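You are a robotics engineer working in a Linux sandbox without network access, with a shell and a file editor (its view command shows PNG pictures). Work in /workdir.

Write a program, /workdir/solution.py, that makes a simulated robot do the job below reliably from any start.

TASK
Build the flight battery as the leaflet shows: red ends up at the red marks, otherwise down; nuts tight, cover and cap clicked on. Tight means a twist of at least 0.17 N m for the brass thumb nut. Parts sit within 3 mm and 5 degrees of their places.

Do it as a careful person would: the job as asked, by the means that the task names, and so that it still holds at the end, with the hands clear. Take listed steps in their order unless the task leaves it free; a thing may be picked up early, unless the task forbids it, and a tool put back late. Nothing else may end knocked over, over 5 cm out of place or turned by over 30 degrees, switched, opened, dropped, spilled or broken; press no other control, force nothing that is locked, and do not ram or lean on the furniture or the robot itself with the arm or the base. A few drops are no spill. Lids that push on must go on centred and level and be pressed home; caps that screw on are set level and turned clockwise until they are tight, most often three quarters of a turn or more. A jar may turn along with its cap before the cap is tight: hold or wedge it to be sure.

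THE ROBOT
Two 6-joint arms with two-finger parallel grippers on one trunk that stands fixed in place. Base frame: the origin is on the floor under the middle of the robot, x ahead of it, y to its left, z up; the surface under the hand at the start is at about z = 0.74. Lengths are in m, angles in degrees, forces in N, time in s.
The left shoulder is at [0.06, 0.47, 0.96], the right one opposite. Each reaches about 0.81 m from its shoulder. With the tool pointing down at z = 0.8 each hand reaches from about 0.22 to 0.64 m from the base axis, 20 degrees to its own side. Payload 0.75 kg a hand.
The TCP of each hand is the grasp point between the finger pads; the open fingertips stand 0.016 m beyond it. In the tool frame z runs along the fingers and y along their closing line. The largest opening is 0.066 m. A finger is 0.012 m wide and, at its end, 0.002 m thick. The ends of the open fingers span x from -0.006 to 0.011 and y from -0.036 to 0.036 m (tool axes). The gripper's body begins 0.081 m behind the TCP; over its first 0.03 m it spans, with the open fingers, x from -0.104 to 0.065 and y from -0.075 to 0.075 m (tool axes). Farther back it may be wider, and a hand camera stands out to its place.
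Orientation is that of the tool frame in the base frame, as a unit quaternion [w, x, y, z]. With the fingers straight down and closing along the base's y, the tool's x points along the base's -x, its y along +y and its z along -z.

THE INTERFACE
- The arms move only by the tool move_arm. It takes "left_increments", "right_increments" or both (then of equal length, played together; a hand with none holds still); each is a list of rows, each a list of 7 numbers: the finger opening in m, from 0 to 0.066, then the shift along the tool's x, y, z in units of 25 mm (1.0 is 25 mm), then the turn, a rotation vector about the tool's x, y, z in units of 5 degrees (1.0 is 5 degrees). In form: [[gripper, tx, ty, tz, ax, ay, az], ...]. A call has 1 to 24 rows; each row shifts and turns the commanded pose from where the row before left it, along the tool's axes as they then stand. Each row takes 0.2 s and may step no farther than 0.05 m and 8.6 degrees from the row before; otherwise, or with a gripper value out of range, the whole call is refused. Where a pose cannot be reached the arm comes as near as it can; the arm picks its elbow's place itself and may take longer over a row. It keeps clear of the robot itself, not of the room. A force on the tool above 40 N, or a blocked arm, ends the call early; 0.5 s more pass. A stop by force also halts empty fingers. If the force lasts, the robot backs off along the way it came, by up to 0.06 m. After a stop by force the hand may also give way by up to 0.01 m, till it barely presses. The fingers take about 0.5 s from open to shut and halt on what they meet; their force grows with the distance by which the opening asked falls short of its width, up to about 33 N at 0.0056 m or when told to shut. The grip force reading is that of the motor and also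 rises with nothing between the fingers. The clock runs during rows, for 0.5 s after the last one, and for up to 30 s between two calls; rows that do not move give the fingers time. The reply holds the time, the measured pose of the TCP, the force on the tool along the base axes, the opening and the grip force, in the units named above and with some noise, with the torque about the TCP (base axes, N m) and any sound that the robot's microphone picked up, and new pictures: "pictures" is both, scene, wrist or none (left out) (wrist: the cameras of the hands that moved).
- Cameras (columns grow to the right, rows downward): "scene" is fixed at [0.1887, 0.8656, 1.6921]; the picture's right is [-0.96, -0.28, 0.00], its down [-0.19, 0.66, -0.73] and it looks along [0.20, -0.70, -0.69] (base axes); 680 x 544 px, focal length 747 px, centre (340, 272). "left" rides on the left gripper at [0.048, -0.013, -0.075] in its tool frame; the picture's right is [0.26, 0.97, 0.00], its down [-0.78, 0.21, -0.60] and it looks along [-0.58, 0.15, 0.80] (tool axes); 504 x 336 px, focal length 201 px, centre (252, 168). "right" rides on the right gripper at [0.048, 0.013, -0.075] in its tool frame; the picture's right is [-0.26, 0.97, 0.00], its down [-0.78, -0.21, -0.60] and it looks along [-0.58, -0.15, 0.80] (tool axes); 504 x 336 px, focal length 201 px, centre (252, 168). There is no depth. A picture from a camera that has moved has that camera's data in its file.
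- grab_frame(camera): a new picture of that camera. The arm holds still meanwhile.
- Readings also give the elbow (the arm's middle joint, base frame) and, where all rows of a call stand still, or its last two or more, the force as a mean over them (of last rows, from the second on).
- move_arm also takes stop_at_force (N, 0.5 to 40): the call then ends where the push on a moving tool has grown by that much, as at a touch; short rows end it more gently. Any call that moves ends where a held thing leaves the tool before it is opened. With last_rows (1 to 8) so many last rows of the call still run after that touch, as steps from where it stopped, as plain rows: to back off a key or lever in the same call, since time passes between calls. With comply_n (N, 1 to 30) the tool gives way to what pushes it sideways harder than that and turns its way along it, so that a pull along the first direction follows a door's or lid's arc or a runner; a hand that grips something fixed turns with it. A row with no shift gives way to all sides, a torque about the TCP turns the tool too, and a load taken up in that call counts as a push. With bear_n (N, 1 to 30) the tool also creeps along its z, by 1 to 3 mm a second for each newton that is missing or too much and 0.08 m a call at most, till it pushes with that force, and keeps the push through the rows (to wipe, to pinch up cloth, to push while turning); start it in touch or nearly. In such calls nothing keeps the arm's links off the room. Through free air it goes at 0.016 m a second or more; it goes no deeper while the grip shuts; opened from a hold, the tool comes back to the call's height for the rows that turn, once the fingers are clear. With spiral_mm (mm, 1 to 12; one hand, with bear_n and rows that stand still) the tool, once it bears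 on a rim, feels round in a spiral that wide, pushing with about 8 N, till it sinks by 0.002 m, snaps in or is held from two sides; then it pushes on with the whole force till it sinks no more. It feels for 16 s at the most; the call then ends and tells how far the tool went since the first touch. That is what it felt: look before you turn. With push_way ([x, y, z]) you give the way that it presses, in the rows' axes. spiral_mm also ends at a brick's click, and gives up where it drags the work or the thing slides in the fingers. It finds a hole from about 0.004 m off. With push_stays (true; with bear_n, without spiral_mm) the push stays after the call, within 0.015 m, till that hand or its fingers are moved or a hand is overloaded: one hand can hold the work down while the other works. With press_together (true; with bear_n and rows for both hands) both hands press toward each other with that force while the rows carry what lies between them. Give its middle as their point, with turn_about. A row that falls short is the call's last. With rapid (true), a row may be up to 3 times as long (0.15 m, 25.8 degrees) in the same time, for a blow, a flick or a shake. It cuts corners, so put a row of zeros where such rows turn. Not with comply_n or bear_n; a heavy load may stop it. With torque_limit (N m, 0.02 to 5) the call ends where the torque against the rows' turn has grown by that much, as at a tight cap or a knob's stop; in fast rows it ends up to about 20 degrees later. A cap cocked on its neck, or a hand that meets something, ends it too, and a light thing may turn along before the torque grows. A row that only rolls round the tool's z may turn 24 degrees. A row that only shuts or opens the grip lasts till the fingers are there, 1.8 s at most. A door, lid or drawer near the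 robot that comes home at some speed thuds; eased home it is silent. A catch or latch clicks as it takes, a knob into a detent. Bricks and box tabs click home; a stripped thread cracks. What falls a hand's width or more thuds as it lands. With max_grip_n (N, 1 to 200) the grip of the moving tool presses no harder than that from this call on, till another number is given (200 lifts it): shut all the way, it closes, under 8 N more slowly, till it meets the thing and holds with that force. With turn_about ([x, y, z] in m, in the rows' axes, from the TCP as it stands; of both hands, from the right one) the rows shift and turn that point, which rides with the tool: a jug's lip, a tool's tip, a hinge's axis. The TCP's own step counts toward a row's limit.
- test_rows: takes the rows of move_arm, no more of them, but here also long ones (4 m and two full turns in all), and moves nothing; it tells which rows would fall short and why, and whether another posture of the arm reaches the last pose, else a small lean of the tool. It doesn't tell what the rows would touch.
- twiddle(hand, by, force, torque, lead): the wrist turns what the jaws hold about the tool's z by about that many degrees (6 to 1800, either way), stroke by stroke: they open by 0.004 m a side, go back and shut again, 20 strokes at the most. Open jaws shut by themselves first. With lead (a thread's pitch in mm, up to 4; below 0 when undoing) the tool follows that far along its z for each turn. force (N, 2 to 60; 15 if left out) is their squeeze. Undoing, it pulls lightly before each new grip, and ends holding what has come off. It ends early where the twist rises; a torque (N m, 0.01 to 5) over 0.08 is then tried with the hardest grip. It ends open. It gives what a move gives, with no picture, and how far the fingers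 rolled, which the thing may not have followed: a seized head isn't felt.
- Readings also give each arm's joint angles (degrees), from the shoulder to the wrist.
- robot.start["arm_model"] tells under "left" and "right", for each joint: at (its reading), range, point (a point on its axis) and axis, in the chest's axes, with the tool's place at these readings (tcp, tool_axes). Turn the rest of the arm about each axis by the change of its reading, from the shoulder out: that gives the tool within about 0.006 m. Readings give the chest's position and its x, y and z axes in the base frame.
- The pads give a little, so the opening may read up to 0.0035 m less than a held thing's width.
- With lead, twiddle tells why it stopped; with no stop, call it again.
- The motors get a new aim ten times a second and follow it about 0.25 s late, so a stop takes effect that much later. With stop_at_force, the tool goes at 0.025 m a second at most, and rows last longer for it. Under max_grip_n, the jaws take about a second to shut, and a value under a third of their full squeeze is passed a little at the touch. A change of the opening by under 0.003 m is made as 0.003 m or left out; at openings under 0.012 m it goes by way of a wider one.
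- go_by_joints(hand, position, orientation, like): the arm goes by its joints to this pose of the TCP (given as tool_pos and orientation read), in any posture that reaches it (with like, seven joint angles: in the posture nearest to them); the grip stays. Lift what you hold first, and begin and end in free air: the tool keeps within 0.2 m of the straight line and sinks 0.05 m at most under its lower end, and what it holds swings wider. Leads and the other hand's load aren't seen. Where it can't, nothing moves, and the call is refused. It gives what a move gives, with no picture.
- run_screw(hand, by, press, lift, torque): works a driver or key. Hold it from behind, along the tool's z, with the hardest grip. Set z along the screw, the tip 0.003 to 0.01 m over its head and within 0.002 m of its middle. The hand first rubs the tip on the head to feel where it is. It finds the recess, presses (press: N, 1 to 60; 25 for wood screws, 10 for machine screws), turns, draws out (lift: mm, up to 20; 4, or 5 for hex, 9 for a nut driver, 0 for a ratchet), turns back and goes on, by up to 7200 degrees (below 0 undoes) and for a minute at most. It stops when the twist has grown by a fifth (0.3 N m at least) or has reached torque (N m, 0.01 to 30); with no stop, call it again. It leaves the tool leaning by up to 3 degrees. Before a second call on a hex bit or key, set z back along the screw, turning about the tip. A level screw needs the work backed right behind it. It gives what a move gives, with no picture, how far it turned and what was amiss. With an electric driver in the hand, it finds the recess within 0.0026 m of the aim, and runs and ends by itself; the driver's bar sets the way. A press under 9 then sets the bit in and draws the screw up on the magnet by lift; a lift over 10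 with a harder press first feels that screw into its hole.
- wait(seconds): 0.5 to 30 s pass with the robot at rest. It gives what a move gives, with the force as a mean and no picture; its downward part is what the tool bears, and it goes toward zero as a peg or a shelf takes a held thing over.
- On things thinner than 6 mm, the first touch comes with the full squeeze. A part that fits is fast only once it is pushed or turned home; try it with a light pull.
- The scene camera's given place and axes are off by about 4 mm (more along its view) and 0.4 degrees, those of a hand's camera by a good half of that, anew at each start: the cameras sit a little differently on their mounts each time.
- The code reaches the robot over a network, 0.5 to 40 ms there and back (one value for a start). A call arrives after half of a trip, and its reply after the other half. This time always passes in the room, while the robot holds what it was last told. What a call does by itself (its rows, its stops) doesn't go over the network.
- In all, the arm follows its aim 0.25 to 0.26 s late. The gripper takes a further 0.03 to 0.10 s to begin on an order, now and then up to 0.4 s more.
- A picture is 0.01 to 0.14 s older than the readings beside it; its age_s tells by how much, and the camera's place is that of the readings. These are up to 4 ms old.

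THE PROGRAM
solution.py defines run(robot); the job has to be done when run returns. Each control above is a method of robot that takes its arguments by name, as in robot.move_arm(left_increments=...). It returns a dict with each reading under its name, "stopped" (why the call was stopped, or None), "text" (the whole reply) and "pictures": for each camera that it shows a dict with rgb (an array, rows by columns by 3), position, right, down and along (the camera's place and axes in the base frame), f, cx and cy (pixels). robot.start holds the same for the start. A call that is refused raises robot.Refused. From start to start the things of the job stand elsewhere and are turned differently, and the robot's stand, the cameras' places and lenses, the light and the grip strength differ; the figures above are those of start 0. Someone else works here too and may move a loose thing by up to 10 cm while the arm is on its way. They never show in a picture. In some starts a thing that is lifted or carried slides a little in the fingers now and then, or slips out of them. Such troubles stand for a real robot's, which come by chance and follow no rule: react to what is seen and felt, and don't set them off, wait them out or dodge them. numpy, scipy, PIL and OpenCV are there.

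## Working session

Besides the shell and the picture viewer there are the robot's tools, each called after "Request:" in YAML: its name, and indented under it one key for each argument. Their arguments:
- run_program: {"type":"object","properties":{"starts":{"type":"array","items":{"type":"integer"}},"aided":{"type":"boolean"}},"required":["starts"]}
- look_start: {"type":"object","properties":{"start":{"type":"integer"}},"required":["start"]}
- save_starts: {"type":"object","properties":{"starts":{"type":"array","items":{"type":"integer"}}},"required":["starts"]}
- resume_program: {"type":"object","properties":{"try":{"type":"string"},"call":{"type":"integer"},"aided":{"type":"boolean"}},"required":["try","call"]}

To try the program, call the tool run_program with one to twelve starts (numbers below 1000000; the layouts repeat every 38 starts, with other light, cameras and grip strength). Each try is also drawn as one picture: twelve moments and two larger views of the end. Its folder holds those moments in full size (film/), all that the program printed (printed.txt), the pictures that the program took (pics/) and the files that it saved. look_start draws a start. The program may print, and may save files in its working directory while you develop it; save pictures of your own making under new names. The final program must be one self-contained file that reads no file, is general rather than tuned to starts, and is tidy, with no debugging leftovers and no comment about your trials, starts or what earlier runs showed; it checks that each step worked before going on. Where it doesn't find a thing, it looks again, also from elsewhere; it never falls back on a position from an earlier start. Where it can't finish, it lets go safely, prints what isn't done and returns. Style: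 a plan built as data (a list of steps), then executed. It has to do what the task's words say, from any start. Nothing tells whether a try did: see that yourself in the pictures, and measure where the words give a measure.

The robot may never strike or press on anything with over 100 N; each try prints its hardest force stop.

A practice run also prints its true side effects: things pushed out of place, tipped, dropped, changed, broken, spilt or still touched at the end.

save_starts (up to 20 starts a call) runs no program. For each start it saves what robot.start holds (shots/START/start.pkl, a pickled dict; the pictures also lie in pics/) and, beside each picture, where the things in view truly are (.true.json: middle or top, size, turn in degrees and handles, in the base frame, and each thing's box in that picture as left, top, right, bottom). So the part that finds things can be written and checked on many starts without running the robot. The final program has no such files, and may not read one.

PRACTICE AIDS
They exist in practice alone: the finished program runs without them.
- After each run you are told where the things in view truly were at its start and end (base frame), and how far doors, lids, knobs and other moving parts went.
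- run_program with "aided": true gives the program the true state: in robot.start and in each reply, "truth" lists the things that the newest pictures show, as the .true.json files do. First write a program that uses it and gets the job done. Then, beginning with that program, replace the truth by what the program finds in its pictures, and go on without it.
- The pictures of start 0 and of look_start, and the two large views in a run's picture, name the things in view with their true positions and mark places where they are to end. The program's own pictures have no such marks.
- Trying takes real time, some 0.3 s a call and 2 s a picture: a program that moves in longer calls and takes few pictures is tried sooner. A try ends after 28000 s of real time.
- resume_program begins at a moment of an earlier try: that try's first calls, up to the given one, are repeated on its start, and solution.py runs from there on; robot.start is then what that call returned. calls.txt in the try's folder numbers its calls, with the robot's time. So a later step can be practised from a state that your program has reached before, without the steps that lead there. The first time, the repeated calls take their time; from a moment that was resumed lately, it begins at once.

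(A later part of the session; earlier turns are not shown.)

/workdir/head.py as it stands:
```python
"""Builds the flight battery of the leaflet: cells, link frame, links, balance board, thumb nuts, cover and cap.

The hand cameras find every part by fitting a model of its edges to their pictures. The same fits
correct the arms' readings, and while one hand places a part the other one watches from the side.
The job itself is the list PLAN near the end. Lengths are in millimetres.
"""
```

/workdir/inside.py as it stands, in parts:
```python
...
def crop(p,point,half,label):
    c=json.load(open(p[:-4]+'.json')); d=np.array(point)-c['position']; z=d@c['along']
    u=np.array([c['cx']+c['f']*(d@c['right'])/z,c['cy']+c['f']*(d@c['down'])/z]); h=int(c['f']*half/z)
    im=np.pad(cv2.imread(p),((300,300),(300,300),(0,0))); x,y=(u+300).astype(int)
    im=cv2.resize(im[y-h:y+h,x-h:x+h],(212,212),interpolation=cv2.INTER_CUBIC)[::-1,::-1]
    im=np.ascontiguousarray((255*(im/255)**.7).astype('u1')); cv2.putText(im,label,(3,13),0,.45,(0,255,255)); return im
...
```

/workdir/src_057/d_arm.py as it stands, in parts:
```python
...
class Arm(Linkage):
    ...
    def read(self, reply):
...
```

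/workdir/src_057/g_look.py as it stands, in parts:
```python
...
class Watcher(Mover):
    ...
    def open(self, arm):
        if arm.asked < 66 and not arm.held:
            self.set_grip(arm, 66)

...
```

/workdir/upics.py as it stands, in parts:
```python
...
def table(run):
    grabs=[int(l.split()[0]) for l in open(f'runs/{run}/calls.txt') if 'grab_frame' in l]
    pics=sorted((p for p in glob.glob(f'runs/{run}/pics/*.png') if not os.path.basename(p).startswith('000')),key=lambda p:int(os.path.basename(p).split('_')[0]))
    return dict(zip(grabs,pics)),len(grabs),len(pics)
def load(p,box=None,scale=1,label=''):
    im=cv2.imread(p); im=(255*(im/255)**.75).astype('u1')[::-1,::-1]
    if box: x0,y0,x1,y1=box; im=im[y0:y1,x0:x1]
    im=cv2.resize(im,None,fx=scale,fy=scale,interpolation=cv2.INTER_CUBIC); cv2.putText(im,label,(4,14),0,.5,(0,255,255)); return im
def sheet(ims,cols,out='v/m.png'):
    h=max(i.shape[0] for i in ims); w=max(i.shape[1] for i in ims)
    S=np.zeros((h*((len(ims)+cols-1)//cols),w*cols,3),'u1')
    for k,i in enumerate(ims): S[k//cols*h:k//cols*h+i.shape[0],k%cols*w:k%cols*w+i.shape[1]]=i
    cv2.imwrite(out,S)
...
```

```bash
cd /workdir && python3 final.py && cp solution.py v/final_060.py && cp -r src src_060 && diff v/final_057.py solution.py; cat check.py
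```

```text
1854c1854
<         allowed = 2.6 + 3 * Z * (thing.kind in ("nut", "cover", "cap") and not thing.clicked)
---
>         allowed = 2.6 + 3 * Z * (thing.kind in ("nut", "cap") and not thing.clicked)
1907c1907,1909
<         """Presses on the top of a part with the fingertips."""
---
>         """Presses on the top of a part with the fingertips. One that is not known to sit right is fitted anew."""
>         if not any(thing.placed for thing in self.world.of(kind)):
>             self.fit(kind, 0, 0)
1921a1924
>             thing.placed = False
"""True pose of every listed part at the end (aided runs), against its place."""
exec(open('/workdir/lib/off.py').read())
NOM={'round cell':786.4,'link frame':829.2,'copper link':830.2,'balance board':854.2,'brass thumb nut':847,'battery cover':821.8,'connector cap':870}
for f in sorted(glob.glob('runs/%s_*'%sys.argv[1]),key=lambda f:int(f.split('start')[1])):
    if not os.path.exists(f+'/log.pkl'): continue
    start,L=getlog(f.split('/')[1]); ts=[t for t in truth(L[-1]['o']) if t['name'] in NOM]
    cells=[1000*np.array(t['centre']) for t in ts if t['name']=='round cell' and t['centre'][0]>.55 and abs(t['centre'][1]+.03)<.06]
    if len(cells)<8: print(f.split('/')[1],len(cells),'cells'); continue
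    base=np.mean(cells,0); bad=[]
    for t in ts:
        p=1000*np.array(t['centre']); d=p-base
        places={'round cell':HOLES,'copper link':[(0,y) for y in COLUMNS],'brass thumb nut':[(0,y) for y in STUDS]}.get(t['name'],[(0,0)])
        k=min(places,key=lambda q:norm(d[:2]-q)); v=np.r_[d[:2]-k,p[2]-NOM[t['name']],t.get('tilt',0)%180]
        up=t['name']=='round cell' and (t.get('tilt',0)>90)
        if t['name']=='round cell':
            v[3]=t['tilt'] if k in MARKED else 180-t['tilt']
        else: v[3]=max(t['tilt'],abs(wrapped(t['yaw']+90,180)) if 'nut' not in t['name'] and 'cap' not in t['name'] else 0)
        if norm(v[:2])>2.3 or abs(v[2])>1.2 or v[3]>3: bad.append('%s%s %s'%(t['name'].split()[-1],k,np.round(v,0)))
    print(f.split('/')[1],len(ts),'parts',*bad)
```

Request:
run_program:
  starts: [242,243,244,245,246,247,248,249,250,251,252,253]

```text
start 242: the program ran to its end; ended at 1573 s after 892 calls; force stops 0; side effects: none; picture: runs/060_start242/film.png
truly, at the start (base frame, m): round cell middle [0.357, 0.187, 0.781], turned 100.0 degrees; round cell middle [0.406, 0.195, 0.781], turned 100.0 degrees; round cell middle [0.365, 0.138, 0.781], turned 100.0 degrees; round cell middle [0.415, 0.146, 0.781], turned 100.0 degrees; round cell middle [0.374, 0.088, 0.781], turned 100.0 degrees; round cell middle [0.423, 0.097, 0.781], turned 100.0 degrees; round cell middle [0.382, 0.039, 0.781], turned 100.0 degrees; round cell middle [0.431, 0.047, 0.781], turned 100.0 degrees; link frame middle [0.533, 0.193, 0.748], turned -69.0 degrees; copper link middle [0.395, -0.059, 0.746], turned -108.0 degrees; copper link middle [0.404, -0.174, 0.746], turned -73.0 degrees; copper link middle [0.448, -0.219, 0.746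], turned -76.0 degrees; copper link middle [0.475, -0.344, 0.746], turned -78.0 degrees; balance board middle [0.56, -0.245, 0.756], turned -90.0 degrees; brass thumb nut middle [0.508, -0.411, 0.747], turned -92.0 degrees; brass thumb nut middle [0.562, -0.406, 0.747], turned -97.0 degrees
truly, at the end (base frame, m): battery cover middle [0.574, -0.03, 0.822], turned -90.0 degrees; connector cap middle [0.575, -0.031, 0.869], turned -51.0 degrees; thumb nut middle [0.47, -0.478, 0.749], turned -90.0 degrees; cell holder middle [0.394, 0.117, 0.751], turned -80.0 degrees; thumb nut middle [0.528, -0.478, 0.749], turned -90.0 degrees; thumb nut middle [0.47, -0.535, 0.749], turned -90.0 degrees; thumb nut middle [0.528, -0.535, 0.749], turned -90.0 degrees; stub aerial middle [0.59, -0.475, 0.761], turned -90.0 degrees; nose camera middle [0.587, -0.535, 0.752], turned -90.0 degrees; motor arm middle [0.47, -0.641, 0.754], turned -90.0 degrees; small battery middle [0.655, -0.505, 0.753], turned -90.0 degrees; battery base middle [0.574, -0.03, 0.799], turned -90.0 degrees

start 243: the program ran to its end; ended at 1708 s after 944 calls; force stops 0; side effects: none; picture: runs/060_start243/film.png
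truly, at the start (base frame, m): round cell middle [0.368, 0.235, 0.781], turned 99.0 degrees; round cell middle [0.417, 0.243, 0.781], turned 99.0 degrees; round cell middle [0.375, 0.186, 0.781], turned 99.0 degrees; round cell middle [0.424, 0.193, 0.781], turned 99.0 degrees; round cell middle [0.383, 0.136, 0.781], turned 99.0 degrees; round cell middle [0.432, 0.144, 0.781], turned 99.0 degrees; round cell middle [0.39, 0.087, 0.781], turned 99.0 degrees; round cell middle [0.44, 0.094, 0.781], turned 99.0 degrees; link frame middle [0.584, 0.258, 0.748], turned -124.0 degrees; copper link middle [0.472, -0.097, 0.746], turned -68.0 degrees; copper link middle [0.42, -0.183, 0.746], turned -69.0 degrees; copper link middle [0.343, -0.179, 0.746], turned -60.0 degrees; copper link middle [0.389, -0.262, 0.746], turned -116.0 degrees; balance board middle [0.55, -0.251, 0.756], turned -95.0 degrees; brass thumb nut middle [0.567, -0.419, 0.747], turned -104.0 degrees; brass thumb nut middle [0.547, -0.366, 0.747], turned -91.0 degrees
truly, at the end (base frame, m): battery cover middle [0.575, -0.03, 0.822], turned -90.0 degrees; connector cap middle [0.575, -0.03, 0.87], turned -111.0 degrees; cell holder middle [0.404, 0.165, 0.751], turned -81.0 degrees; thumb nut middle [0.47, -0.478, 0.749], turned -90.0 degrees; thumb nut middle [0.528, -0.478, 0.749], turned -90.0 degrees; thumb nut middle [0.47, -0.535, 0.749], turned -90.0 degrees; thumb nut middle [0.528, -0.535, 0.749], turned -90.0 degrees; stub aerial middle [0.59, -0.475, 0.761], turned -90.0 degrees; nose camera middle [0.586, -0.535, 0.752], turned -90.0 degrees; motor arm middle [0.47, -0.642, 0.754], turned -90.0 degrees; small battery middle [0.655, -0.505, 0.753], turned -90.0 degrees; battery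 base middle [0.575, -0.03, 0.799], turned -90.0 degrees; scrap tray middle [0.655, 0.525, 0.754], turned -90.0 degrees

start 244: the program ran to its end; ended at 1710 s after 989 calls; force stops 0; side effects: none; picture: runs/060_start244/film.png
truly, at the start (base frame, m): round cell middle [0.491, 0.267, 0.781], turned 104.0 degrees; round cell middle [0.54, 0.279, 0.781], turned 104.0 degrees; round cell middle [0.503, 0.218, 0.781], turned 104.0 degrees; round cell middle [0.552, 0.23, 0.781], turned 104.0 degrees; round cell middle [0.515, 0.17, 0.781], turned 104.0 degrees; round cell middle [0.564, 0.182, 0.781], turned 104.0 degrees; round cell middle [0.527, 0.121, 0.781], turned 104.0 degrees; round cell middle [0.575, 0.133, 0.781], turned 104.0 degrees; link frame middle [0.661, 0.205, 0.748], turned -87.0 degrees; copper link middle [0.498, -0.16, 0.746], turned -117.0 degrees; copper link middle [0.413, -0.141, 0.746], turned -77.0 degrees; copper link middle [0.469, -0.258, 0.746], turned -61.0 degrees; copper link middle [0.373, -0.327, 0.746], turned -119.0 degrees; balance board middle [0.586, -0.256, 0.756], turned -90.0 degrees; brass thumb nut middle [0.531, -0.322, 0.747], turned -102.0 degrees; brass thumb nut middle [0.589, -0.382, 0.747], turned -101.0 degrees
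truly, at the end (base frame, m): battery cover middle [0.575, -0.03, 0.822], turned -90.0 degrees; connector cap middle [0.575, -0.03, 0.87], turned -45.0 degrees; thumb nut middle [0.47, -0.478, 0.749], turned -90.0 degrees; cell holder middle [0.533, 0.2, 0.751], turned -76.0 degrees; thumb nut middle [0.528, -0.478, 0.749], turned -90.0 degrees; thumb nut middle [0.47, -0.535, 0.749], turned -90.0 degrees; thumb nut middle [0.528, -0.535, 0.749], turned -90.0 degrees; stub aerial middle [0.59, -0.475, 0.761], turned -90.0 degrees; nose camera middle [0.587, -0.535, 0.752], turned -90.0 degrees; motor arm middle [0.47, -0.641, 0.754], turned -90.0 degrees; small battery middle [0.655, -0.505, 0.753], turned -90.0 degrees; battery base middle [0.575, -0.03, 0.799], turned -90.0 degrees; scrap tray middle [0.655, 0.525, 0.754], turned -90.0 degrees
copper link 3: the fingers missed the link

start 245: the program ran to its end; ended at 1690 s after 965 calls; force stops 0; side effects: none; picture: runs/060_start245/film.png
truly, at the start (base frame, m): round cell middle [0.426, 0.24, 0.781], turned 55.0 degrees; round cell middle [0.467, 0.211, 0.781], turned 55.0 degrees; round cell middle [0.397, 0.199, 0.781], turned 55.0 degrees; round cell middle [0.438, 0.17, 0.781], turned 55.0 degrees; round cell middle [0.368, 0.158, 0.781], turned 55.0 degrees; round cell middle [0.409, 0.129, 0.781], turned 55.0 degrees; round cell middle [0.339, 0.117, 0.781], turned 55.0 degrees; round cell middle [0.38, 0.088, 0.781], turned 55.0 degrees; link frame middle [0.641, 0.194, 0.748], turned -99.0 degrees; copper link middle [0.419, -0.091, 0.746], turned -65.0 degrees; copper link middle [0.363, -0.165, 0.746], turned -114.0 degrees; copper link middle [0.421,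 -0.29, 0.746], turned -86.0 degrees; copper link middle [0.48, -0.312, 0.746], turned -51.0 degrees; balance board middle [0.558, -0.254, 0.756], turned -98.0 degrees; brass thumb nut middle [0.542, -0.367, 0.747], turned -118.0 degrees; brass thumb nut middle [0.562, -0.412, 0.747], turned -90.0 degrees
truly, at the end (base frame, m): battery cover middle [0.575, -0.03, 0.822], turned -90.0 degrees; connector cap middle [0.575, -0.029, 0.87], turned -36.0 degrees; cell holder middle [0.403, 0.164, 0.751], turned -125.0 degrees; thumb nut middle [0.47, -0.478, 0.749], turned -90.0 degrees; thumb nut middle [0.47, -0.535, 0.749], turned -90.0 degrees; thumb nut middle [0.528, -0.478, 0.749], turned -90.0 degrees; thumb nut middle [0.528, -0.535, 0.749], turned -90.0 degrees; stub aerial middle [0.59, -0.475, 0.761], turned -90.0 degrees; nose camera middle [0.586, -0.535, 0.752], turned -90.0 degrees; motor arm middle [0.47, -0.642, 0.754], turned -90.0 degrees; small battery middle [0.655, -0.505, 0.753], turned -90.0 degrees; scrap tray middle [0.655, 0.525, 0.754], turned -90.0 degrees; battery base middle [0.575, -0.03, 0.799], turned -90.0 degrees
cell 5: the cell, red up has turned in the fingers

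start 246: the program ran to its end; ended at 1578 s after 919 calls; force stops 0; side effects: none; picture: runs/060_start246/film.png
truly, at the start (base frame, m): round cell middle [0.464, 0.289, 0.781], turned 66.0 degrees; round cell middle [0.51, 0.269, 0.781], turned 66.0 degrees; round cell middle [0.444, 0.243, 0.781], turned 66.0 degrees; round cell middle [0.489, 0.223, 0.781], turned 66.0 degrees; round cell middle [0.423, 0.198, 0.781], turned 66.0 degrees; round cell middle [0.469, 0.177, 0.781], turned 66.0 degrees; round cell middle [0.403, 0.152, 0.781], turned 66.0 degrees; round cell middle [0.449, 0.132, 0.781], turned 66.0 degrees; link frame middle [0.615, 0.218, 0.748], turned -89.0 degrees; copper link middle [0.349, -0.067, 0.746], turned -61.0 degrees; copper link middle [0.411, -0.192, 0.746], turned -75.0 degrees; copper link middle [0.473, -0.284, 0.746], turned -65.0 degrees; copper link middle [0.394, -0.282, 0.746], turned -101.0 degrees; balance board middle [0.546, -0.264, 0.756], turned -93.0 degrees; brass thumb nut middle [0.486, -0.404, 0.747], turned -93.0 degrees; brass thumb nut middle [0.571, -0.381, 0.747], turned -102.0 degrees
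truly, at the end (base frame, m): battery cover middle [0.575, -0.03, 0.822], turned -90.0 degrees; connector cap middle [0.575, -0.031, 0.87], turned -91.0 degrees; cell holder middle [0.456, 0.211, 0.751], turned -114.0 degrees; thumb nut middle [0.47, -0.478, 0.749], turned -90.0 degrees; thumb nut middle [0.528, -0.478, 0.749], turned -90.0 degrees; thumb nut middle [0.47, -0.535, 0.749], turned -90.0 degrees; thumb nut middle [0.528, -0.535, 0.749], turned -90.0 degrees; stub aerial middle [0.59, -0.475, 0.761], turned -90.0 degrees; nose camera middle [0.587, -0.535, 0.752], turned -90.0 degrees; motor arm middle [0.47, -0.641, 0.754], turned -90.0 degrees; small battery middle [0.655, -0.505, 0.753], turned -90.0 degrees; battery base middle [0.575, -0.03, 0.799], turned -90.0 degrees; motor arm middle [0.528, -0.641, 0.754], turned -90.0 degrees

start 247: the program ran to its end; ended at 1729 s after 1011 calls; force stops 0; side effects: none; picture: runs/060_start247/film.png
truly, at the start (base frame, m): round cell middle [0.428, 0.281, 0.781], turned 68.0 degrees; round cell middle [0.474, 0.262, 0.781], turned 68.0 degrees; round cell middle [0.409, 0.235, 0.781], turned 68.0 degrees; round cell middle [0.455, 0.216, 0.781], turned 68.0 degrees; round cell middle [0.39, 0.189, 0.781], turned 68.0 degrees; round cell middle [0.436, 0.17, 0.781], turned 68.0 degrees; round cell middle [0.371, 0.142, 0.781], turned 68.0 degrees; round cell middle [0.417, 0.123, 0.781], turned 68.0 degrees; link frame middle [0.591, 0.203, 0.748], turned -118.0 degrees; copper link middle [0.43, -0.068, 0.746], turned -115.0 degrees; copper link middle [0.468, -0.157, 0.746], turned -95.0 degrees; copper link middle [0.378, -0.209, 0.746], turned -103.0 degrees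; copper link middle [0.365, -0.292, 0.746], turned -71.0 degrees; balance board middle [0.557, -0.244, 0.756], turned -91.0 degrees; brass thumb nut middle [0.498, -0.388, 0.747], turned -64.0 degrees; battery cover middle [0.636, -0.246, 0.78], turned -83.0 degrees
truly, at the end (base frame, m): battery cover middle [0.574, -0.031, 0.822], turned -90.0 degrees; connector cap middle [0.575, -0.03, 0.87], turned 56.0 degrees; cell holder middle [0.423, 0.202, 0.751], turned -112.0 degrees; thumb nut middle [0.47, -0.478, 0.749], turned -90.0 degrees; thumb nut middle [0.528, -0.478, 0.749], turned -90.0 degrees; thumb nut middle [0.47, -0.535, 0.749], turned -90.0 degrees; thumb nut middle [0.528, -0.535, 0.749], turned -90.0 degrees; stub aerial middle [0.59, -0.475, 0.761], turned -90.0 degrees; nose camera middle [0.586, -0.535, 0.752], turned -90.0 degrees; motor arm middle [0.47, -0.642, 0.754], turned -90.0 degrees; small battery middle [0.655, -0.505, 0.753], turned -90.0 degrees; battery base middle [0.574, -0.031, 0.799], turned -90.0 degrees; scrap tray middle [0.655, 0.525, 0.754], turned -90.0 degrees
left thumb nut: the nut slipped out of the fingers

start 248: the program ran to its end; ended at 1566 s after 926 calls; force stops 0; side effects: none; picture: runs/060_start248/film.png
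truly, at the start (base frame, m): round cell middle [0.527, 0.294, 0.781], turned 95.0 degrees; round cell middle [0.577, 0.298, 0.781], turned 95.0 degrees; round cell middle [0.531, 0.244, 0.781], turned 95.0 degrees; round cell middle [0.581, 0.249, 0.781], turned 95.0 degrees; round cell middle [0.536, 0.194, 0.781], turned 95.0 degrees; round cell middle [0.586, 0.199, 0.781], turned 95.0 degrees; round cell middle [0.541, 0.144, 0.781], turned 95.0 degrees; round cell middle [0.591, 0.149, 0.781], turned 95.0 degrees; link frame middle [0.659, 0.22, 0.748], turned -89.0 degrees; copper link middle [0.417, -0.116, 0.746], turned -94.0 degrees; copper link middle [0.474, -0.216, 0.746], turned -86.0 degrees; copper link middle [0.396, -0.279, 0.746], turned -65.0 degrees; copper link middle [0.483, -0.365, 0.746], turned -62.0 degrees; balance board middle [0.546, -0.268, 0.756], turned -88.0 degrees; brass thumb nut middle [0.521, -0.416, 0.747], turned -119.0 degrees; brass thumb nut middle [0.617, -0.363, 0.747], turned -94.0 degrees
truly, at the end (base frame, m): battery cover middle [0.575, -0.031, 0.822], turned -90.0 degrees; connector cap middle [0.575, -0.031, 0.87], turned -65.0 degrees; thumb nut middle [0.47, -0.478, 0.749], turned -90.0 degrees; thumb nut middle [0.528, -0.478, 0.749], turned -90.0 degrees; thumb nut middle [0.47, -0.535, 0.749], turned -90.0 degrees; cell holder middle [0.559, 0.221, 0.751], turned -85.0 degrees; thumb nut middle [0.528, -0.535, 0.749], turned -90.0 degrees; stub aerial middle [0.59, -0.475, 0.761], turned -90.0 degrees; nose camera middle [0.586, -0.535, 0.752], turned -90.0 degrees; motor arm middle [0.47, -0.642, 0.754], turned -90.0 degrees; small battery middle [0.655, -0.505, 0.753], turned -90.0 degrees; scrap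 tray middle [0.655, 0.525, 0.754], turned -90.0 degrees; battery base middle [0.575, -0.031, 0.799], turned -90.0 degrees
link frame: the fingers missed the frame

start 249: the program ran to its end; ended at 1719 s after 963 calls; force stops 0; side effects: none; picture: runs/060_start249/film.png
truly, at the start (base frame, m): round cell middle [0.423, 0.307, 0.781], turned 86.0 degrees; round cell middle [0.473, 0.303, 0.781], turned 86.0 degrees; round cell middle [0.419, 0.257, 0.781], turned 86.0 degrees; round cell middle [0.469, 0.253, 0.781], turned 86.0 degrees; round cell middle [0.415, 0.207, 0.781], turned 86.0 degrees; round cell middle [0.465, 0.203, 0.781], turned 86.0 degrees; round cell middle [0.412, 0.157, 0.781], turned 86.0 degrees; round cell middle [0.462, 0.153, 0.781], turned 86.0 degrees; link frame middle [0.652, 0.244, 0.748], turned -97.0 degrees; copper link middle [0.39, -0.164, 0.746], turned -55.0 degrees; copper link middle [0.49, -0.16, 0.746], turned -81.0 degrees; copper link middle [0.415, -0.265, 0.746], turned -111.0 degrees; copper link middle [0.431, -0.214, 0.746], turned -108.0 degrees; balance board middle [0.554, -0.234, 0.756], turned -92.0 degrees; brass thumb nut middle [0.536, -0.342, 0.747], turned -123.0 degrees; brass thumb nut middle [0.545, -0.404, 0.747], turned -96.0 degrees
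truly, at the end (base frame, m): battery cover middle [0.575, -0.03, 0.822], turned -90.0 degrees; connector cap middle [0.575, -0.03, 0.87], turned 5.0 degrees; cell holder middle [0.442, 0.23, 0.751], turned -94.0 degrees; thumb nut middle [0.47, -0.478, 0.749], turned -90.0 degrees; thumb nut middle [0.528, -0.478, 0.749], turned -90.0 degrees; thumb nut middle [0.47, -0.535, 0.749], turned -90.0 degrees; thumb nut middle [0.528, -0.535, 0.749], turned -90.0 degrees; stub aerial middle [0.59, -0.475, 0.761], turned -90.0 degrees; nose camera middle [0.586, -0.535, 0.752], turned -90.0 degrees; motor arm middle [0.47, -0.642, 0.754], turned -90.0 degrees; small battery middle [0.655, -0.505, 0.753], turned -90.0 degrees; battery base middle [0.575, -0.03, 0.799], turned -90.0 degrees; scrap tray middle [0.655, 0.525, 0.754], turned -90.0 degrees
right thumb nut: the nut slipped out of the fingers

start 250: the program ran to its end; ended at 1600 s after 920 calls; force stops 0; side effects: none; picture: runs/060_start250/film.png
truly, at the start (base frame, m): round cell middle [0.443, 0.199, 0.781], turned 60.0 degrees; round cell middle [0.486, 0.174, 0.781], turned 60.0 degrees; round cell middle [0.418, 0.156, 0.781], turned 60.0 degrees; round cell middle [0.461, 0.131, 0.781], turned 60.0 degrees; round cell middle [0.392, 0.113, 0.781], turned 60.0 degrees; round cell middle [0.436, 0.088, 0.781], turned 60.0 degrees; round cell middle [0.367, 0.07, 0.781], turned 60.0 degrees; round cell middle [0.411, 0.045, 0.781], turned 60.0 degrees; link frame middle [0.644, 0.211, 0.748], turned -87.0 degrees; copper link middle [0.422, -0.19, 0.746], turned -102.0 degrees; copper link middle [0.445, -0.24, 0.746], turned -83.0 degrees; copper link middle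 [0.421, -0.287, 0.746], turned -108.0 degrees; copper link middle [0.474, -0.328, 0.746], turned -93.0 degrees; balance board middle [0.558, -0.25, 0.756], turned -98.0 degrees; brass thumb nut middle [0.582, -0.416, 0.747], turned -68.0 degrees; brass thumb nut middle [0.627, -0.414, 0.747], turned -94.0 degrees
truly, at the end (base frame, m): battery cover middle [0.574, -0.03, 0.822], turned -91.0 degrees; connector cap middle [0.575, -0.03, 0.87], turned 10.0 degrees; thumb nut middle [0.47, -0.478, 0.749], turned -90.0 degrees; cell holder middle [0.427, 0.122, 0.751], turned -120.0 degrees; thumb nut middle [0.528, -0.478, 0.749], turned -90.0 degrees; thumb nut middle [0.47, -0.535, 0.749], turned -90.0 degrees; thumb nut middle [0.528, -0.535, 0.749], turned -90.0 degrees; stub aerial middle [0.59, -0.475, 0.761], turned -90.0 degrees; nose camera middle [0.587, -0.535, 0.752], turned -90.0 degrees; motor arm middle [0.47, -0.641, 0.754], turned -90.0 degrees; small battery middle [0.655, -0.505, 0.753], turned -90.0 degrees; battery base middle [0.574, -0.03, 0.799], turned -90.0 degrees; scrap tray middle [0.655, 0.525, 0.754], turned -90.0 degrees; motor arm middle [0.528, -0.641, 0.754], turned -90.0 degrees

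start 251: the program ran to its end; ended at 1623 s after 934 calls; force stops 0; side effects: none; picture: runs/060_start251/film.png
truly, at the start (base frame, m): round cell middle [0.435, 0.289, 0.781], turned 109.0 degrees; round cell middle [0.482, 0.305, 0.781], turned 109.0 degrees; round cell middle [0.451, 0.242, 0.781], turned 109.0 degrees; round cell middle [0.499, 0.258, 0.781], turned 109.0 degrees; round cell middle [0.468, 0.195, 0.781], turned 109.0 degrees; round cell middle [0.515, 0.211, 0.781], turned 109.0 degrees; round cell middle [0.484, 0.147, 0.781], turned 109.0 degrees; round cell middle [0.531, 0.164, 0.781], turned 109.0 degrees; link frame middle [0.644, 0.196, 0.748], turned -104.0 degrees; copper link middle [0.384, -0.112, 0.746], turned -72.0 degrees; copper link middle [0.453, -0.111, 0.746], turned -71.0 degrees; copper link middle [0.417, -0.187, 0.746], turned -77.0 degrees; copper link middle [0.439, -0.231, 0.746], turned -73.0 degrees; balance board middle [0.559, -0.254, 0.756], turned -85.0 degrees; brass thumb nut middle [0.468, -0.391, 0.747], turned -69.0 degrees; brass thumb nut middle [0.744, -0.251, 0.747], turned -72.0 degrees
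truly, at the end (base frame, m): battery cover middle [0.574, -0.031, 0.822], turned -90.0 degrees; connector cap middle [0.575, -0.031, 0.87], turned -63.0 degrees; cell holder middle [0.483, 0.226, 0.751], turned -71.0 degrees; thumb nut middle [0.47, -0.478, 0.749], turned -90.0 degrees; thumb nut middle [0.528, -0.478, 0.749], turned -90.0 degrees; thumb nut middle [0.47, -0.535, 0.749], turned -90.0 degrees; thumb nut middle [0.528, -0.535, 0.749], turned -90.0 degrees; stub aerial middle [0.59, -0.475, 0.761], turned -90.0 degrees; nose camera middle [0.586, -0.535, 0.752], turned -90.0 degrees; motor arm middle [0.47, -0.642, 0.754], turned -90.0 degrees; small battery middle [0.655, -0.505, 0.753], turned -90.0 degrees; battery base middle [0.574, -0.031, 0.799], turned -90.0 degrees; motor arm middle [0.528, -0.642, 0.754], turned -90.0 degrees

start 252: the program ran to its end; ended at 1597 s after 921 calls; force stops 0; side effects: none; picture: runs/060_start252/film.png
truly, at the start (base frame, m): round cell middle [0.413, 0.251, 0.781], turned 101.0 degrees; round cell middle [0.462, 0.261, 0.781], turned 101.0 degrees; round cell middle [0.422, 0.202, 0.781], turned 101.0 degrees; round cell middle [0.471, 0.212, 0.781], turned 101.0 degrees; round cell middle [0.432, 0.153, 0.781], turned 101.0 degrees; round cell middle [0.481, 0.163, 0.781], turned 101.0 degrees; round cell middle [0.442, 0.104, 0.781], turned 101.0 degrees; round cell middle [0.491, 0.114, 0.781], turned 101.0 degrees; link frame middle [0.605, 0.258, 0.748], turned -73.0 degrees; copper link middle [0.461, -0.173, 0.746], turned -101.0 degrees; copper link middle [0.416, -0.22, 0.746], turned -103.0 degrees; copper link middle [0.481, -0.275, 0.746], turned -78.0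 degrees; copper link middle [0.394, -0.33, 0.746], turned -98.0 degrees; balance board middle [0.557, -0.265, 0.756], turned -90.0 degrees; brass thumb nut middle [0.554, -0.377, 0.747], turned -66.0 degrees; brass thumb nut middle [0.627, -0.403, 0.747], turned -89.0 degrees
truly, at the end (base frame, m): battery cover middle [0.575, -0.031, 0.822], turned -90.0 degrees; connector cap middle [0.575, -0.03, 0.87], turned -47.0 degrees; cell holder middle [0.452, 0.182, 0.751], turned -79.0 degrees; thumb nut middle [0.47, -0.478, 0.749], turned -90.0 degrees; thumb nut middle [0.528, -0.478, 0.749], turned -90.0 degrees; thumb nut middle [0.47, -0.535, 0.749], turned -90.0 degrees; thumb nut middle [0.528, -0.535, 0.749], turned -90.0 degrees; stub aerial middle [0.59, -0.475, 0.761], turned -90.0 degrees; nose camera middle [0.586, -0.535, 0.752], turned -90.0 degrees; motor arm middle [0.47, -0.642, 0.754], turned -90.0 degrees; small battery middle [0.655, -0.505, 0.753], turned -90.0 degrees; battery base middle [0.575, -0.031, 0.799], turned -90.0 degrees; motor arm middle [0.528, -0.642, 0.754], turned -90.0 degrees
left thumb nut: stopped in row 1 (right hand): the held thing left the tool; the commanded pose is now the measured one
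left thumb nut: the nut slipped out of the fingers

start 253: the program ran to its end; ended at 1599 s after 913 calls; force stops 0; side effects: none; picture: runs/060_start253/film.png
truly, at the start (base frame, m): round cell middle [0.367, 0.225, 0.781], turned 95.0 degrees; round cell middle [0.417, 0.229, 0.781], turned 95.0 degrees; round cell middle [0.371, 0.175, 0.781], turned 95.0 degrees; round cell middle [0.421, 0.179, 0.781], turned 95.0 degrees; round cell middle [0.375, 0.125, 0.781], turned 95.0 degrees; round cell middle [0.425, 0.129, 0.781], turned 95.0 degrees; round cell middle [0.379, 0.076, 0.781], turned 95.0 degrees; round cell middle [0.429, 0.08, 0.781], turned 95.0 degrees; link frame middle [0.627, 0.252, 0.748], turned -124.0 degrees; copper link middle [0.371, -0.09, 0.746], turned -114.0 degrees; copper link middle [0.41, -0.233, 0.746], turned -102.0 degrees; copper link middle [0.466, -0.173, 0.746], turned -112.0 degrees; copper link middle [0.359, -0.294, 0.746], turned -116.0 degrees; balance board middle [0.56, -0.245, 0.756], turned -90.0 degrees; brass thumb nut middle [0.539, -0.398, 0.747], turned -84.0 degrees; brass thumb nut middle [0.7, -0.269, 0.747], turned -58.0 degrees
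truly, at the end (base frame, m): battery cover middle [0.574, -0.03, 0.822], turned -90.0 degrees; connector cap middle [0.575, -0.03, 0.87], turned -105.0 degrees; cell holder middle [0.398, 0.152, 0.751], turned -85.0 degrees; thumb nut middle [0.47, -0.478, 0.749], turned -90.0 degrees; thumb nut middle [0.528, -0.478, 0.749], turned -90.0 degrees; thumb nut middle [0.47, -0.535, 0.749], turned -90.0 degrees; thumb nut middle [0.528, -0.535, 0.749], turned -90.0 degrees; stub aerial middle [0.59, -0.475, 0.761], turned -90.0 degrees; nose camera middle [0.587, -0.535, 0.752], turned -90.0 degrees; motor arm middle [0.47, -0.641, 0.754], turned -90.0 degrees; small battery middle [0.655, -0.505, 0.753], turned -90.0 degrees; battery base middle [0.574, -0.03, 0.799], turned -90.0 degrees; motor arm middle [0.528, -0.641, 0.754], turned -90.0 degrees
```

```bash
cd /workdir && cat inside.py | head -40; cat nuts.py | head -30; python3 inside.py 060_start242 060_start243 060_start244 060_start245 060_start246 060_start247 && cp v/m.png v/m1.png && python3 inside.py 060_start248 060_start249 060_start250 060_start251 060_start252 060_start253 && cp v/m.png v/m2.png
```

```text
"""Crops of the pack after the cells, after the links and after the nuts, from unaided tries."""
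import sys,json,itertools,numpy as np,cv2
from upics import table,sheet
def crop(p,point,half,label):
    c=json.load(open(p[:-4]+'.json')); d=np.array(point)-c['position']; z=d@c['along']
    u=np.array([c['cx']+c['f']*(d@c['right'])/z,c['cy']+c['f']*(d@c['down'])/z]); h=int(c['f']*half/z)
    im=np.pad(cv2.imread(p),((300,300),(300,300),(0,0))); x,y=(u+300).astype(int)
    im=cv2.resize(im[y-h:y+h,x-h:x+h],(212,212),interpolation=cv2.INTER_CUBIC)[::-1,::-1]
    im=np.ascontiguousarray((255*(im/255)**.7).astype('u1')); cv2.putText(im,label,(3,13),0,.45,(0,255,255)); return im
ims=[]
for run in sys.argv[1:]:
    T,_,_=table(run); ns=sorted(T); side={n:T[n].split('_')[-1][:-4] for n in ns}
    paired={n for n in ns if (n+1 in T and side[n+1]!=side[n]) or (n-1 in T and side[n-1]!=side[n])}
    pos={n:json.load(open(T[n][:-4]+'.json'))['position'] for n in ns}
    groups=[list(g) for k,g in itertools.groupby([n for n in ns if n>min(paired)],key=lambda n:n in paired) if not k]
    def low(g,s): return len([n for n in g if side[n]==s])>=3 and min(pos[n][2] for n in g if side[n]==s)<.875
    lefts=[g for g in groups if low(g,'left')]; frame=lefts[7]
    rights=[g for g in groups if g[0]>frame[-1] and low(g,'right')]
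    def before(n,s): return max(m for m in paired if m<n and side[m]==s)
    long=max(groups,key=len)
    gauge=[n for n in long if side[n]=='right' and np.hypot(pos[n][0]-.575,pos[n][1]+.093)<.115 and pos[n][2]>.9]
    k=max(n for n in gauge if n<long[-3])
    ims+=[crop(T[before(frame[0],'right')],(.575,-.03,.797),.075,run[9:]+' cells'),
          crop(T[before(rights[4][0],'left')],(.575,-.03,.82),.075,'links'),
          crop(T[before(min(n for n in paired if n>long[-1])+2,'left')],(.575,-.03,.835),.095,'nuts')]
sheet(ims,6)
"""True yaw of each nut through its last strokes."""
exec(open('/workdir/lib/off.py').read())
import re
for d in sorted(glob.glob('runs/%s*'%sys.argv[1])):
    start,L=getlog(d[5:]); ev=[l for l in open(d+'/notes.txt') if re.search(r'^\d+ (turned|STATE (tight|runn))',l)]
    out=[]
    for k,e in enumerate(ev):
        if 'STATE tight' not in e: continue
        y=.033 if 'left' in e else -.093
        def yaw(n):
            while not truth(L[n-1]['o']) or L[n-1]['name']=='grab_frame': n-=1
            ts=[t for t in truth(L[n-1]['o']) if 'brass' in t['name'] and abs(t['centre'][1]-y)<.01]
            return ts[0]['yaw'] if ts else np.nan
        s=''
        for t in [t for t in ev[max(k-5,0):k] if 'turned' in t]:
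            n=int(t.split()[0]); w=t.split()
            s+=' %+4.0f%s'%(wrapped(yaw(n)-yaw(n-1)),'S' if 'stopped' in t else ' ')+('!' if float(w[3])<10 else ' ')
        out.append(s+' end %4.0f (%4.0f)'%(yaw(int(e.split()[0])),yaw(len(L))))
    print(d[5:],' | '.join(out))
```

View /workdir/v/m1.png

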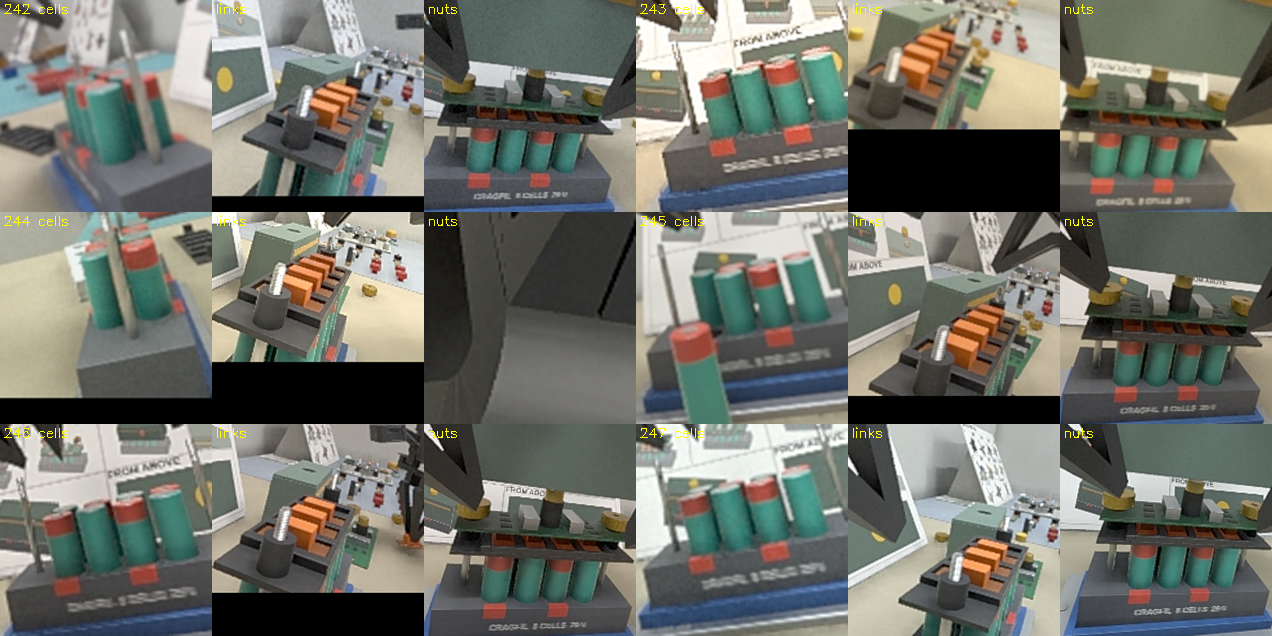

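View /workdir/v/m2.png

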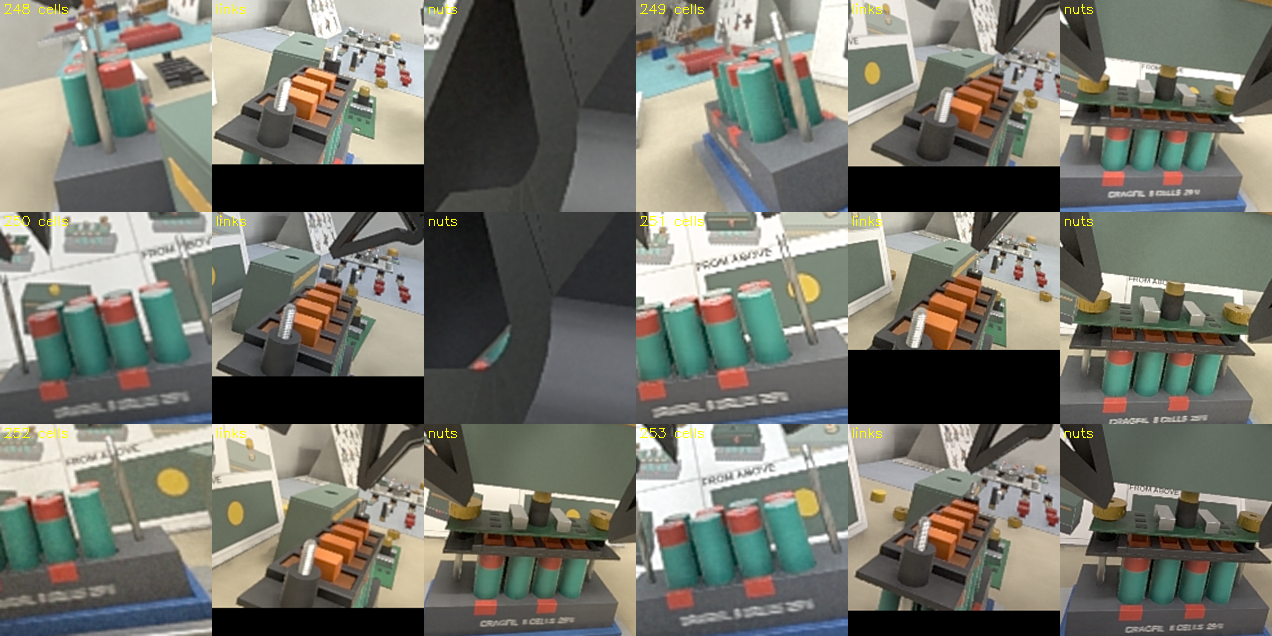

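```bash
cd /workdir && cat > inside2.py <<'E'
"""The pack as the watching hand sees it while the board and the cover come down (unaided tries)."""
import sys,json,itertools,numpy as np,cv2
from upics import table,sheet
exec(open('inside.py').read().split('ims=[]')[0].split('from upics import table,sheet')[1])
def faces(p,point):
    c=json.load(open(p[:-4]+'.json')); d=np.array(point)-c['position']; z=d@c['along']
    return 0.05<z<.3 and abs(d@c['right'])/z<.8 and -.75<(d@c['down'])/z<.3
ims=[]
for run in sys.argv[1:]:
    T,_,_=table(run); ns=sorted(T); side={n:T[n].split('_')[-1][:-4] for n in ns}
    paired={n for n in ns if (n+1 in T and side[n+1]!=side[n]) or (n-1 in T and side[n-1]!=side[n])}
    groups=[list(g) for k,g in itertools.groupby([n for n in ns if n>min(paired)],key=lambda n:n in paired) if not k]
    long=max(groups,key=len)
    after=[n for n in ns if n>long[-1] and side[n]=='left' and faces(T[n],(.575,-.03,.82))]
    ims.append(crop(T[after[0]],(.575,-.03,.835),.095,run[9:]+' %d'%after[0]))
    before=[n for n in ns if n<long[0] and side[n]=='left' and faces(T[n],(.575,-.03,.82))]
    for n in (before[-20],before[-17],before[-14],before[-11],before[-1]): ims.append(crop(T[n],(.575,-.03,.825),.085,str(n)))
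sheet(ims,6)
E
python3 inside2.py 060_start244 060_start245 060_start248 060_start250
```

```text
(no output)
```

View /workdir/v/m.png

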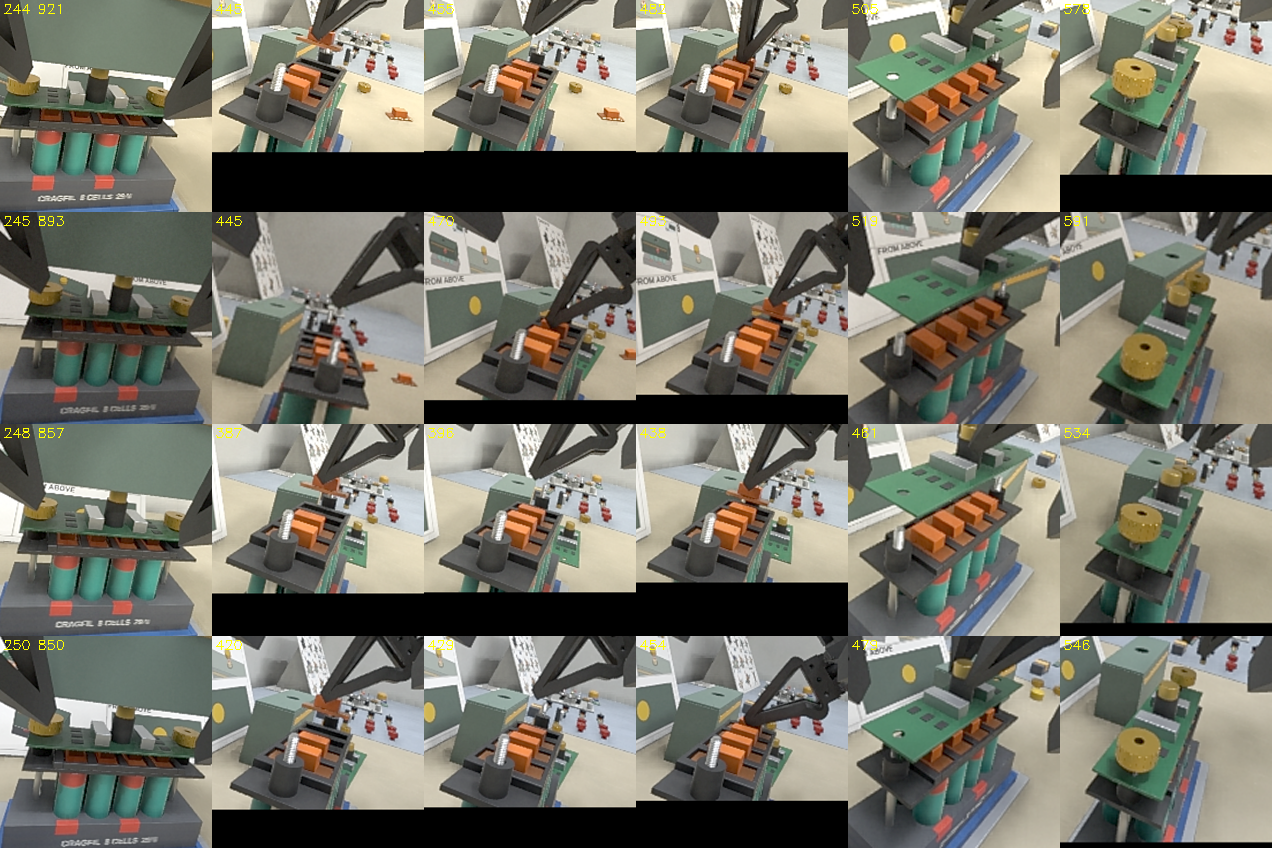

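```bash
cd /workdir && for r in 244 245 247 248 249 252; do echo == $r; cat runs/060_start$r/printed.txt; grep -v -E "(move_arm|grab_frame|go_by_joints)$" runs/060_start$r/calls.txt | cut -c1-160 | head -12; done; grep -h -B6 -A3 "slipped" runs/05[02]*/notes.txt | cut -c1-150 | head -90
```

```text
== 244
copper link 3: the fingers missed the link
== 245
cell 5: the cell, red up has turned in the fingers
== 247
left thumb nut: the nut slipped out of the fingers
== 248
link frame: the fingers missed the frame
== 249
right thumb nut: the nut slipped out of the fingers
== 252
left thumb nut: stopped in row 1 (right hand): the held thing left the tool; the commanded pose is now the measured one
left thumb nut: the nut slipped out of the fingers
321 settle 1 -10.71 321 [ 0.06  0.57  0.    0.23 -0.04 -0.01]
322 dipped [-0.71 -0.87 -7.96]
323 settle 0 0.18 323 [ 0.07  0.2   0.18 -0.07  0.26  0.27]
324 at grip 0.98 [-0.13 -0.09 -0.18  0.   -0.   -0.  ]
325 shut 14.10 [ 0.36  0.02 -0.41  0.01 -0.01 -0.01]
326 HEARD None stopped in row 6 (left hand): the held thing left the tool; the commanded pose is now the measured one
326 TROUBLE link frame the frame slipped out of the fingers
330 look left [570. 240. 900.] 112 []
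330 choose frame 1.12
330 hold 1.12 [ 0.   63.   12.72] 35.00
--
613 dipped [ 0.86  0.23 -6.69]
614 settle 0 0.67 614 [ 0.17  0.08  0.67 -0.12 -0.14 -0.26]
615 at grip 0.81 [ 0.15  0.   -0.73  0.    0.    0.  ]
616 shut 23.40 [ 0.84 -0.18 -0.5   0.   -0.    0.  ]
617 STATE lifted
618 HEARD None stopped in row 7 (right hand): the held thing left the tool; the commanded pose is now the measured one
618 TROUBLE right thumb nut the nut slipped out of the fingers
623 look right [ 615. -300.  900.] 101 []
623 choose nut 0.92
623 hold 0.92 [ 0.    0.   11.72] 35.00
--
327 dipped [-2.61  0.53 -9.57]
328 settle 0 0.00 328 [-0.91 -0.95  0.   -0.38  0.26  0.06]
329 at grip 0.96 [ 0.86  0.86  0.1   0.01 -0.   -0.  ]
330 shut 14.10 [ 1.46  1.19  0.6   0.   -0.    0.  ]
331 STATE lifted
332 HEARD None stopped in row 6 (left hand): the held thing left the tool; the commanded pose is now the measured one
332 TROUBLE link frame the frame slipped out of the fingers
337 look left [570. 240. 900.] 113 []
337 choose frame -1
337 fetch frame left 0.64
--
466 settle 1 -12.07 466 [ 1.46  0.16  0.   -0.1   0.02 -0.64]
467 settle 2 -12.60 467 [-1.29 -0.21  0.   -0.44  0.27  0.3 ]
468 dipped [ 1.72  1.05 -7.68]
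469 settle 0 0.55 469 [-0.16 -0.56  0.55 -0.16  0.39  0.05]
470 at grip 0.71 [ 0.03  0.8  -1.26  0.   -0.01  0.  ]
471 shut 17.70 [ 0.52  0.21 -1.32  0.   -0.01  0.  ]
472 TROUBLE balance board the board slipped out of the fingers
477 look right [ 480. -240.  900.] 122 []
477 choose board 1.11
477 hold 1.11 [ 0.    0.   20.22] 35.00
```

```bash
cd /workdir && cat > slips.py <<'E'
import sys,json,itertools,numpy as np,cv2
from upics import table,sheet,load
ims=[]
for run in sys.argv[1:]:
    T,_,_=table(run); ns=sorted(T); side={n:T[n].split('_')[-1][:-4] for n in ns}
    paired={n for n in ns if (n+1 in T and side[n+1]!=side[n]) or (n-1 in T and side[n-1]!=side[n])}
    groups=[list(g) for k,g in itertools.groupby([n for n in ns if n>min(paired)],key=lambda n:n in paired) if not k]
    long=max(groups,key=len); k=groups.index(long)
    print(run,[(g[0],len(g)) for g in groups[k-9:k+1]])
    picks=[n for g in groups[:k] for n in g if side[n]=='right'][-18:]
    ims+=[load(T[n],(90,60,420,336),.64,run[9:]+' %d'%n) for n in picks[:12]]
sheet(ims,6)
E
python3 slips.py 060_start247 060_start249 060_start252
```

```text
060_start247 [(350, 3), (385, 3), (411, 3), (439, 3), (457, 3), (484, 3), (517, 9), (569, 3), (588, 3), (617, 27)]
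060_start249 [(293, 3), (312, 3), (344, 3), (376, 3), (403, 3), (430, 3), (460, 3), (495, 3), (526, 9), (574, 27)]
060_start252 [(295, 3), (314, 3), (347, 3), (379, 3), (406, 3), (434, 3), (461, 3), (490, 9), (538, 3), (565, 27)]
```

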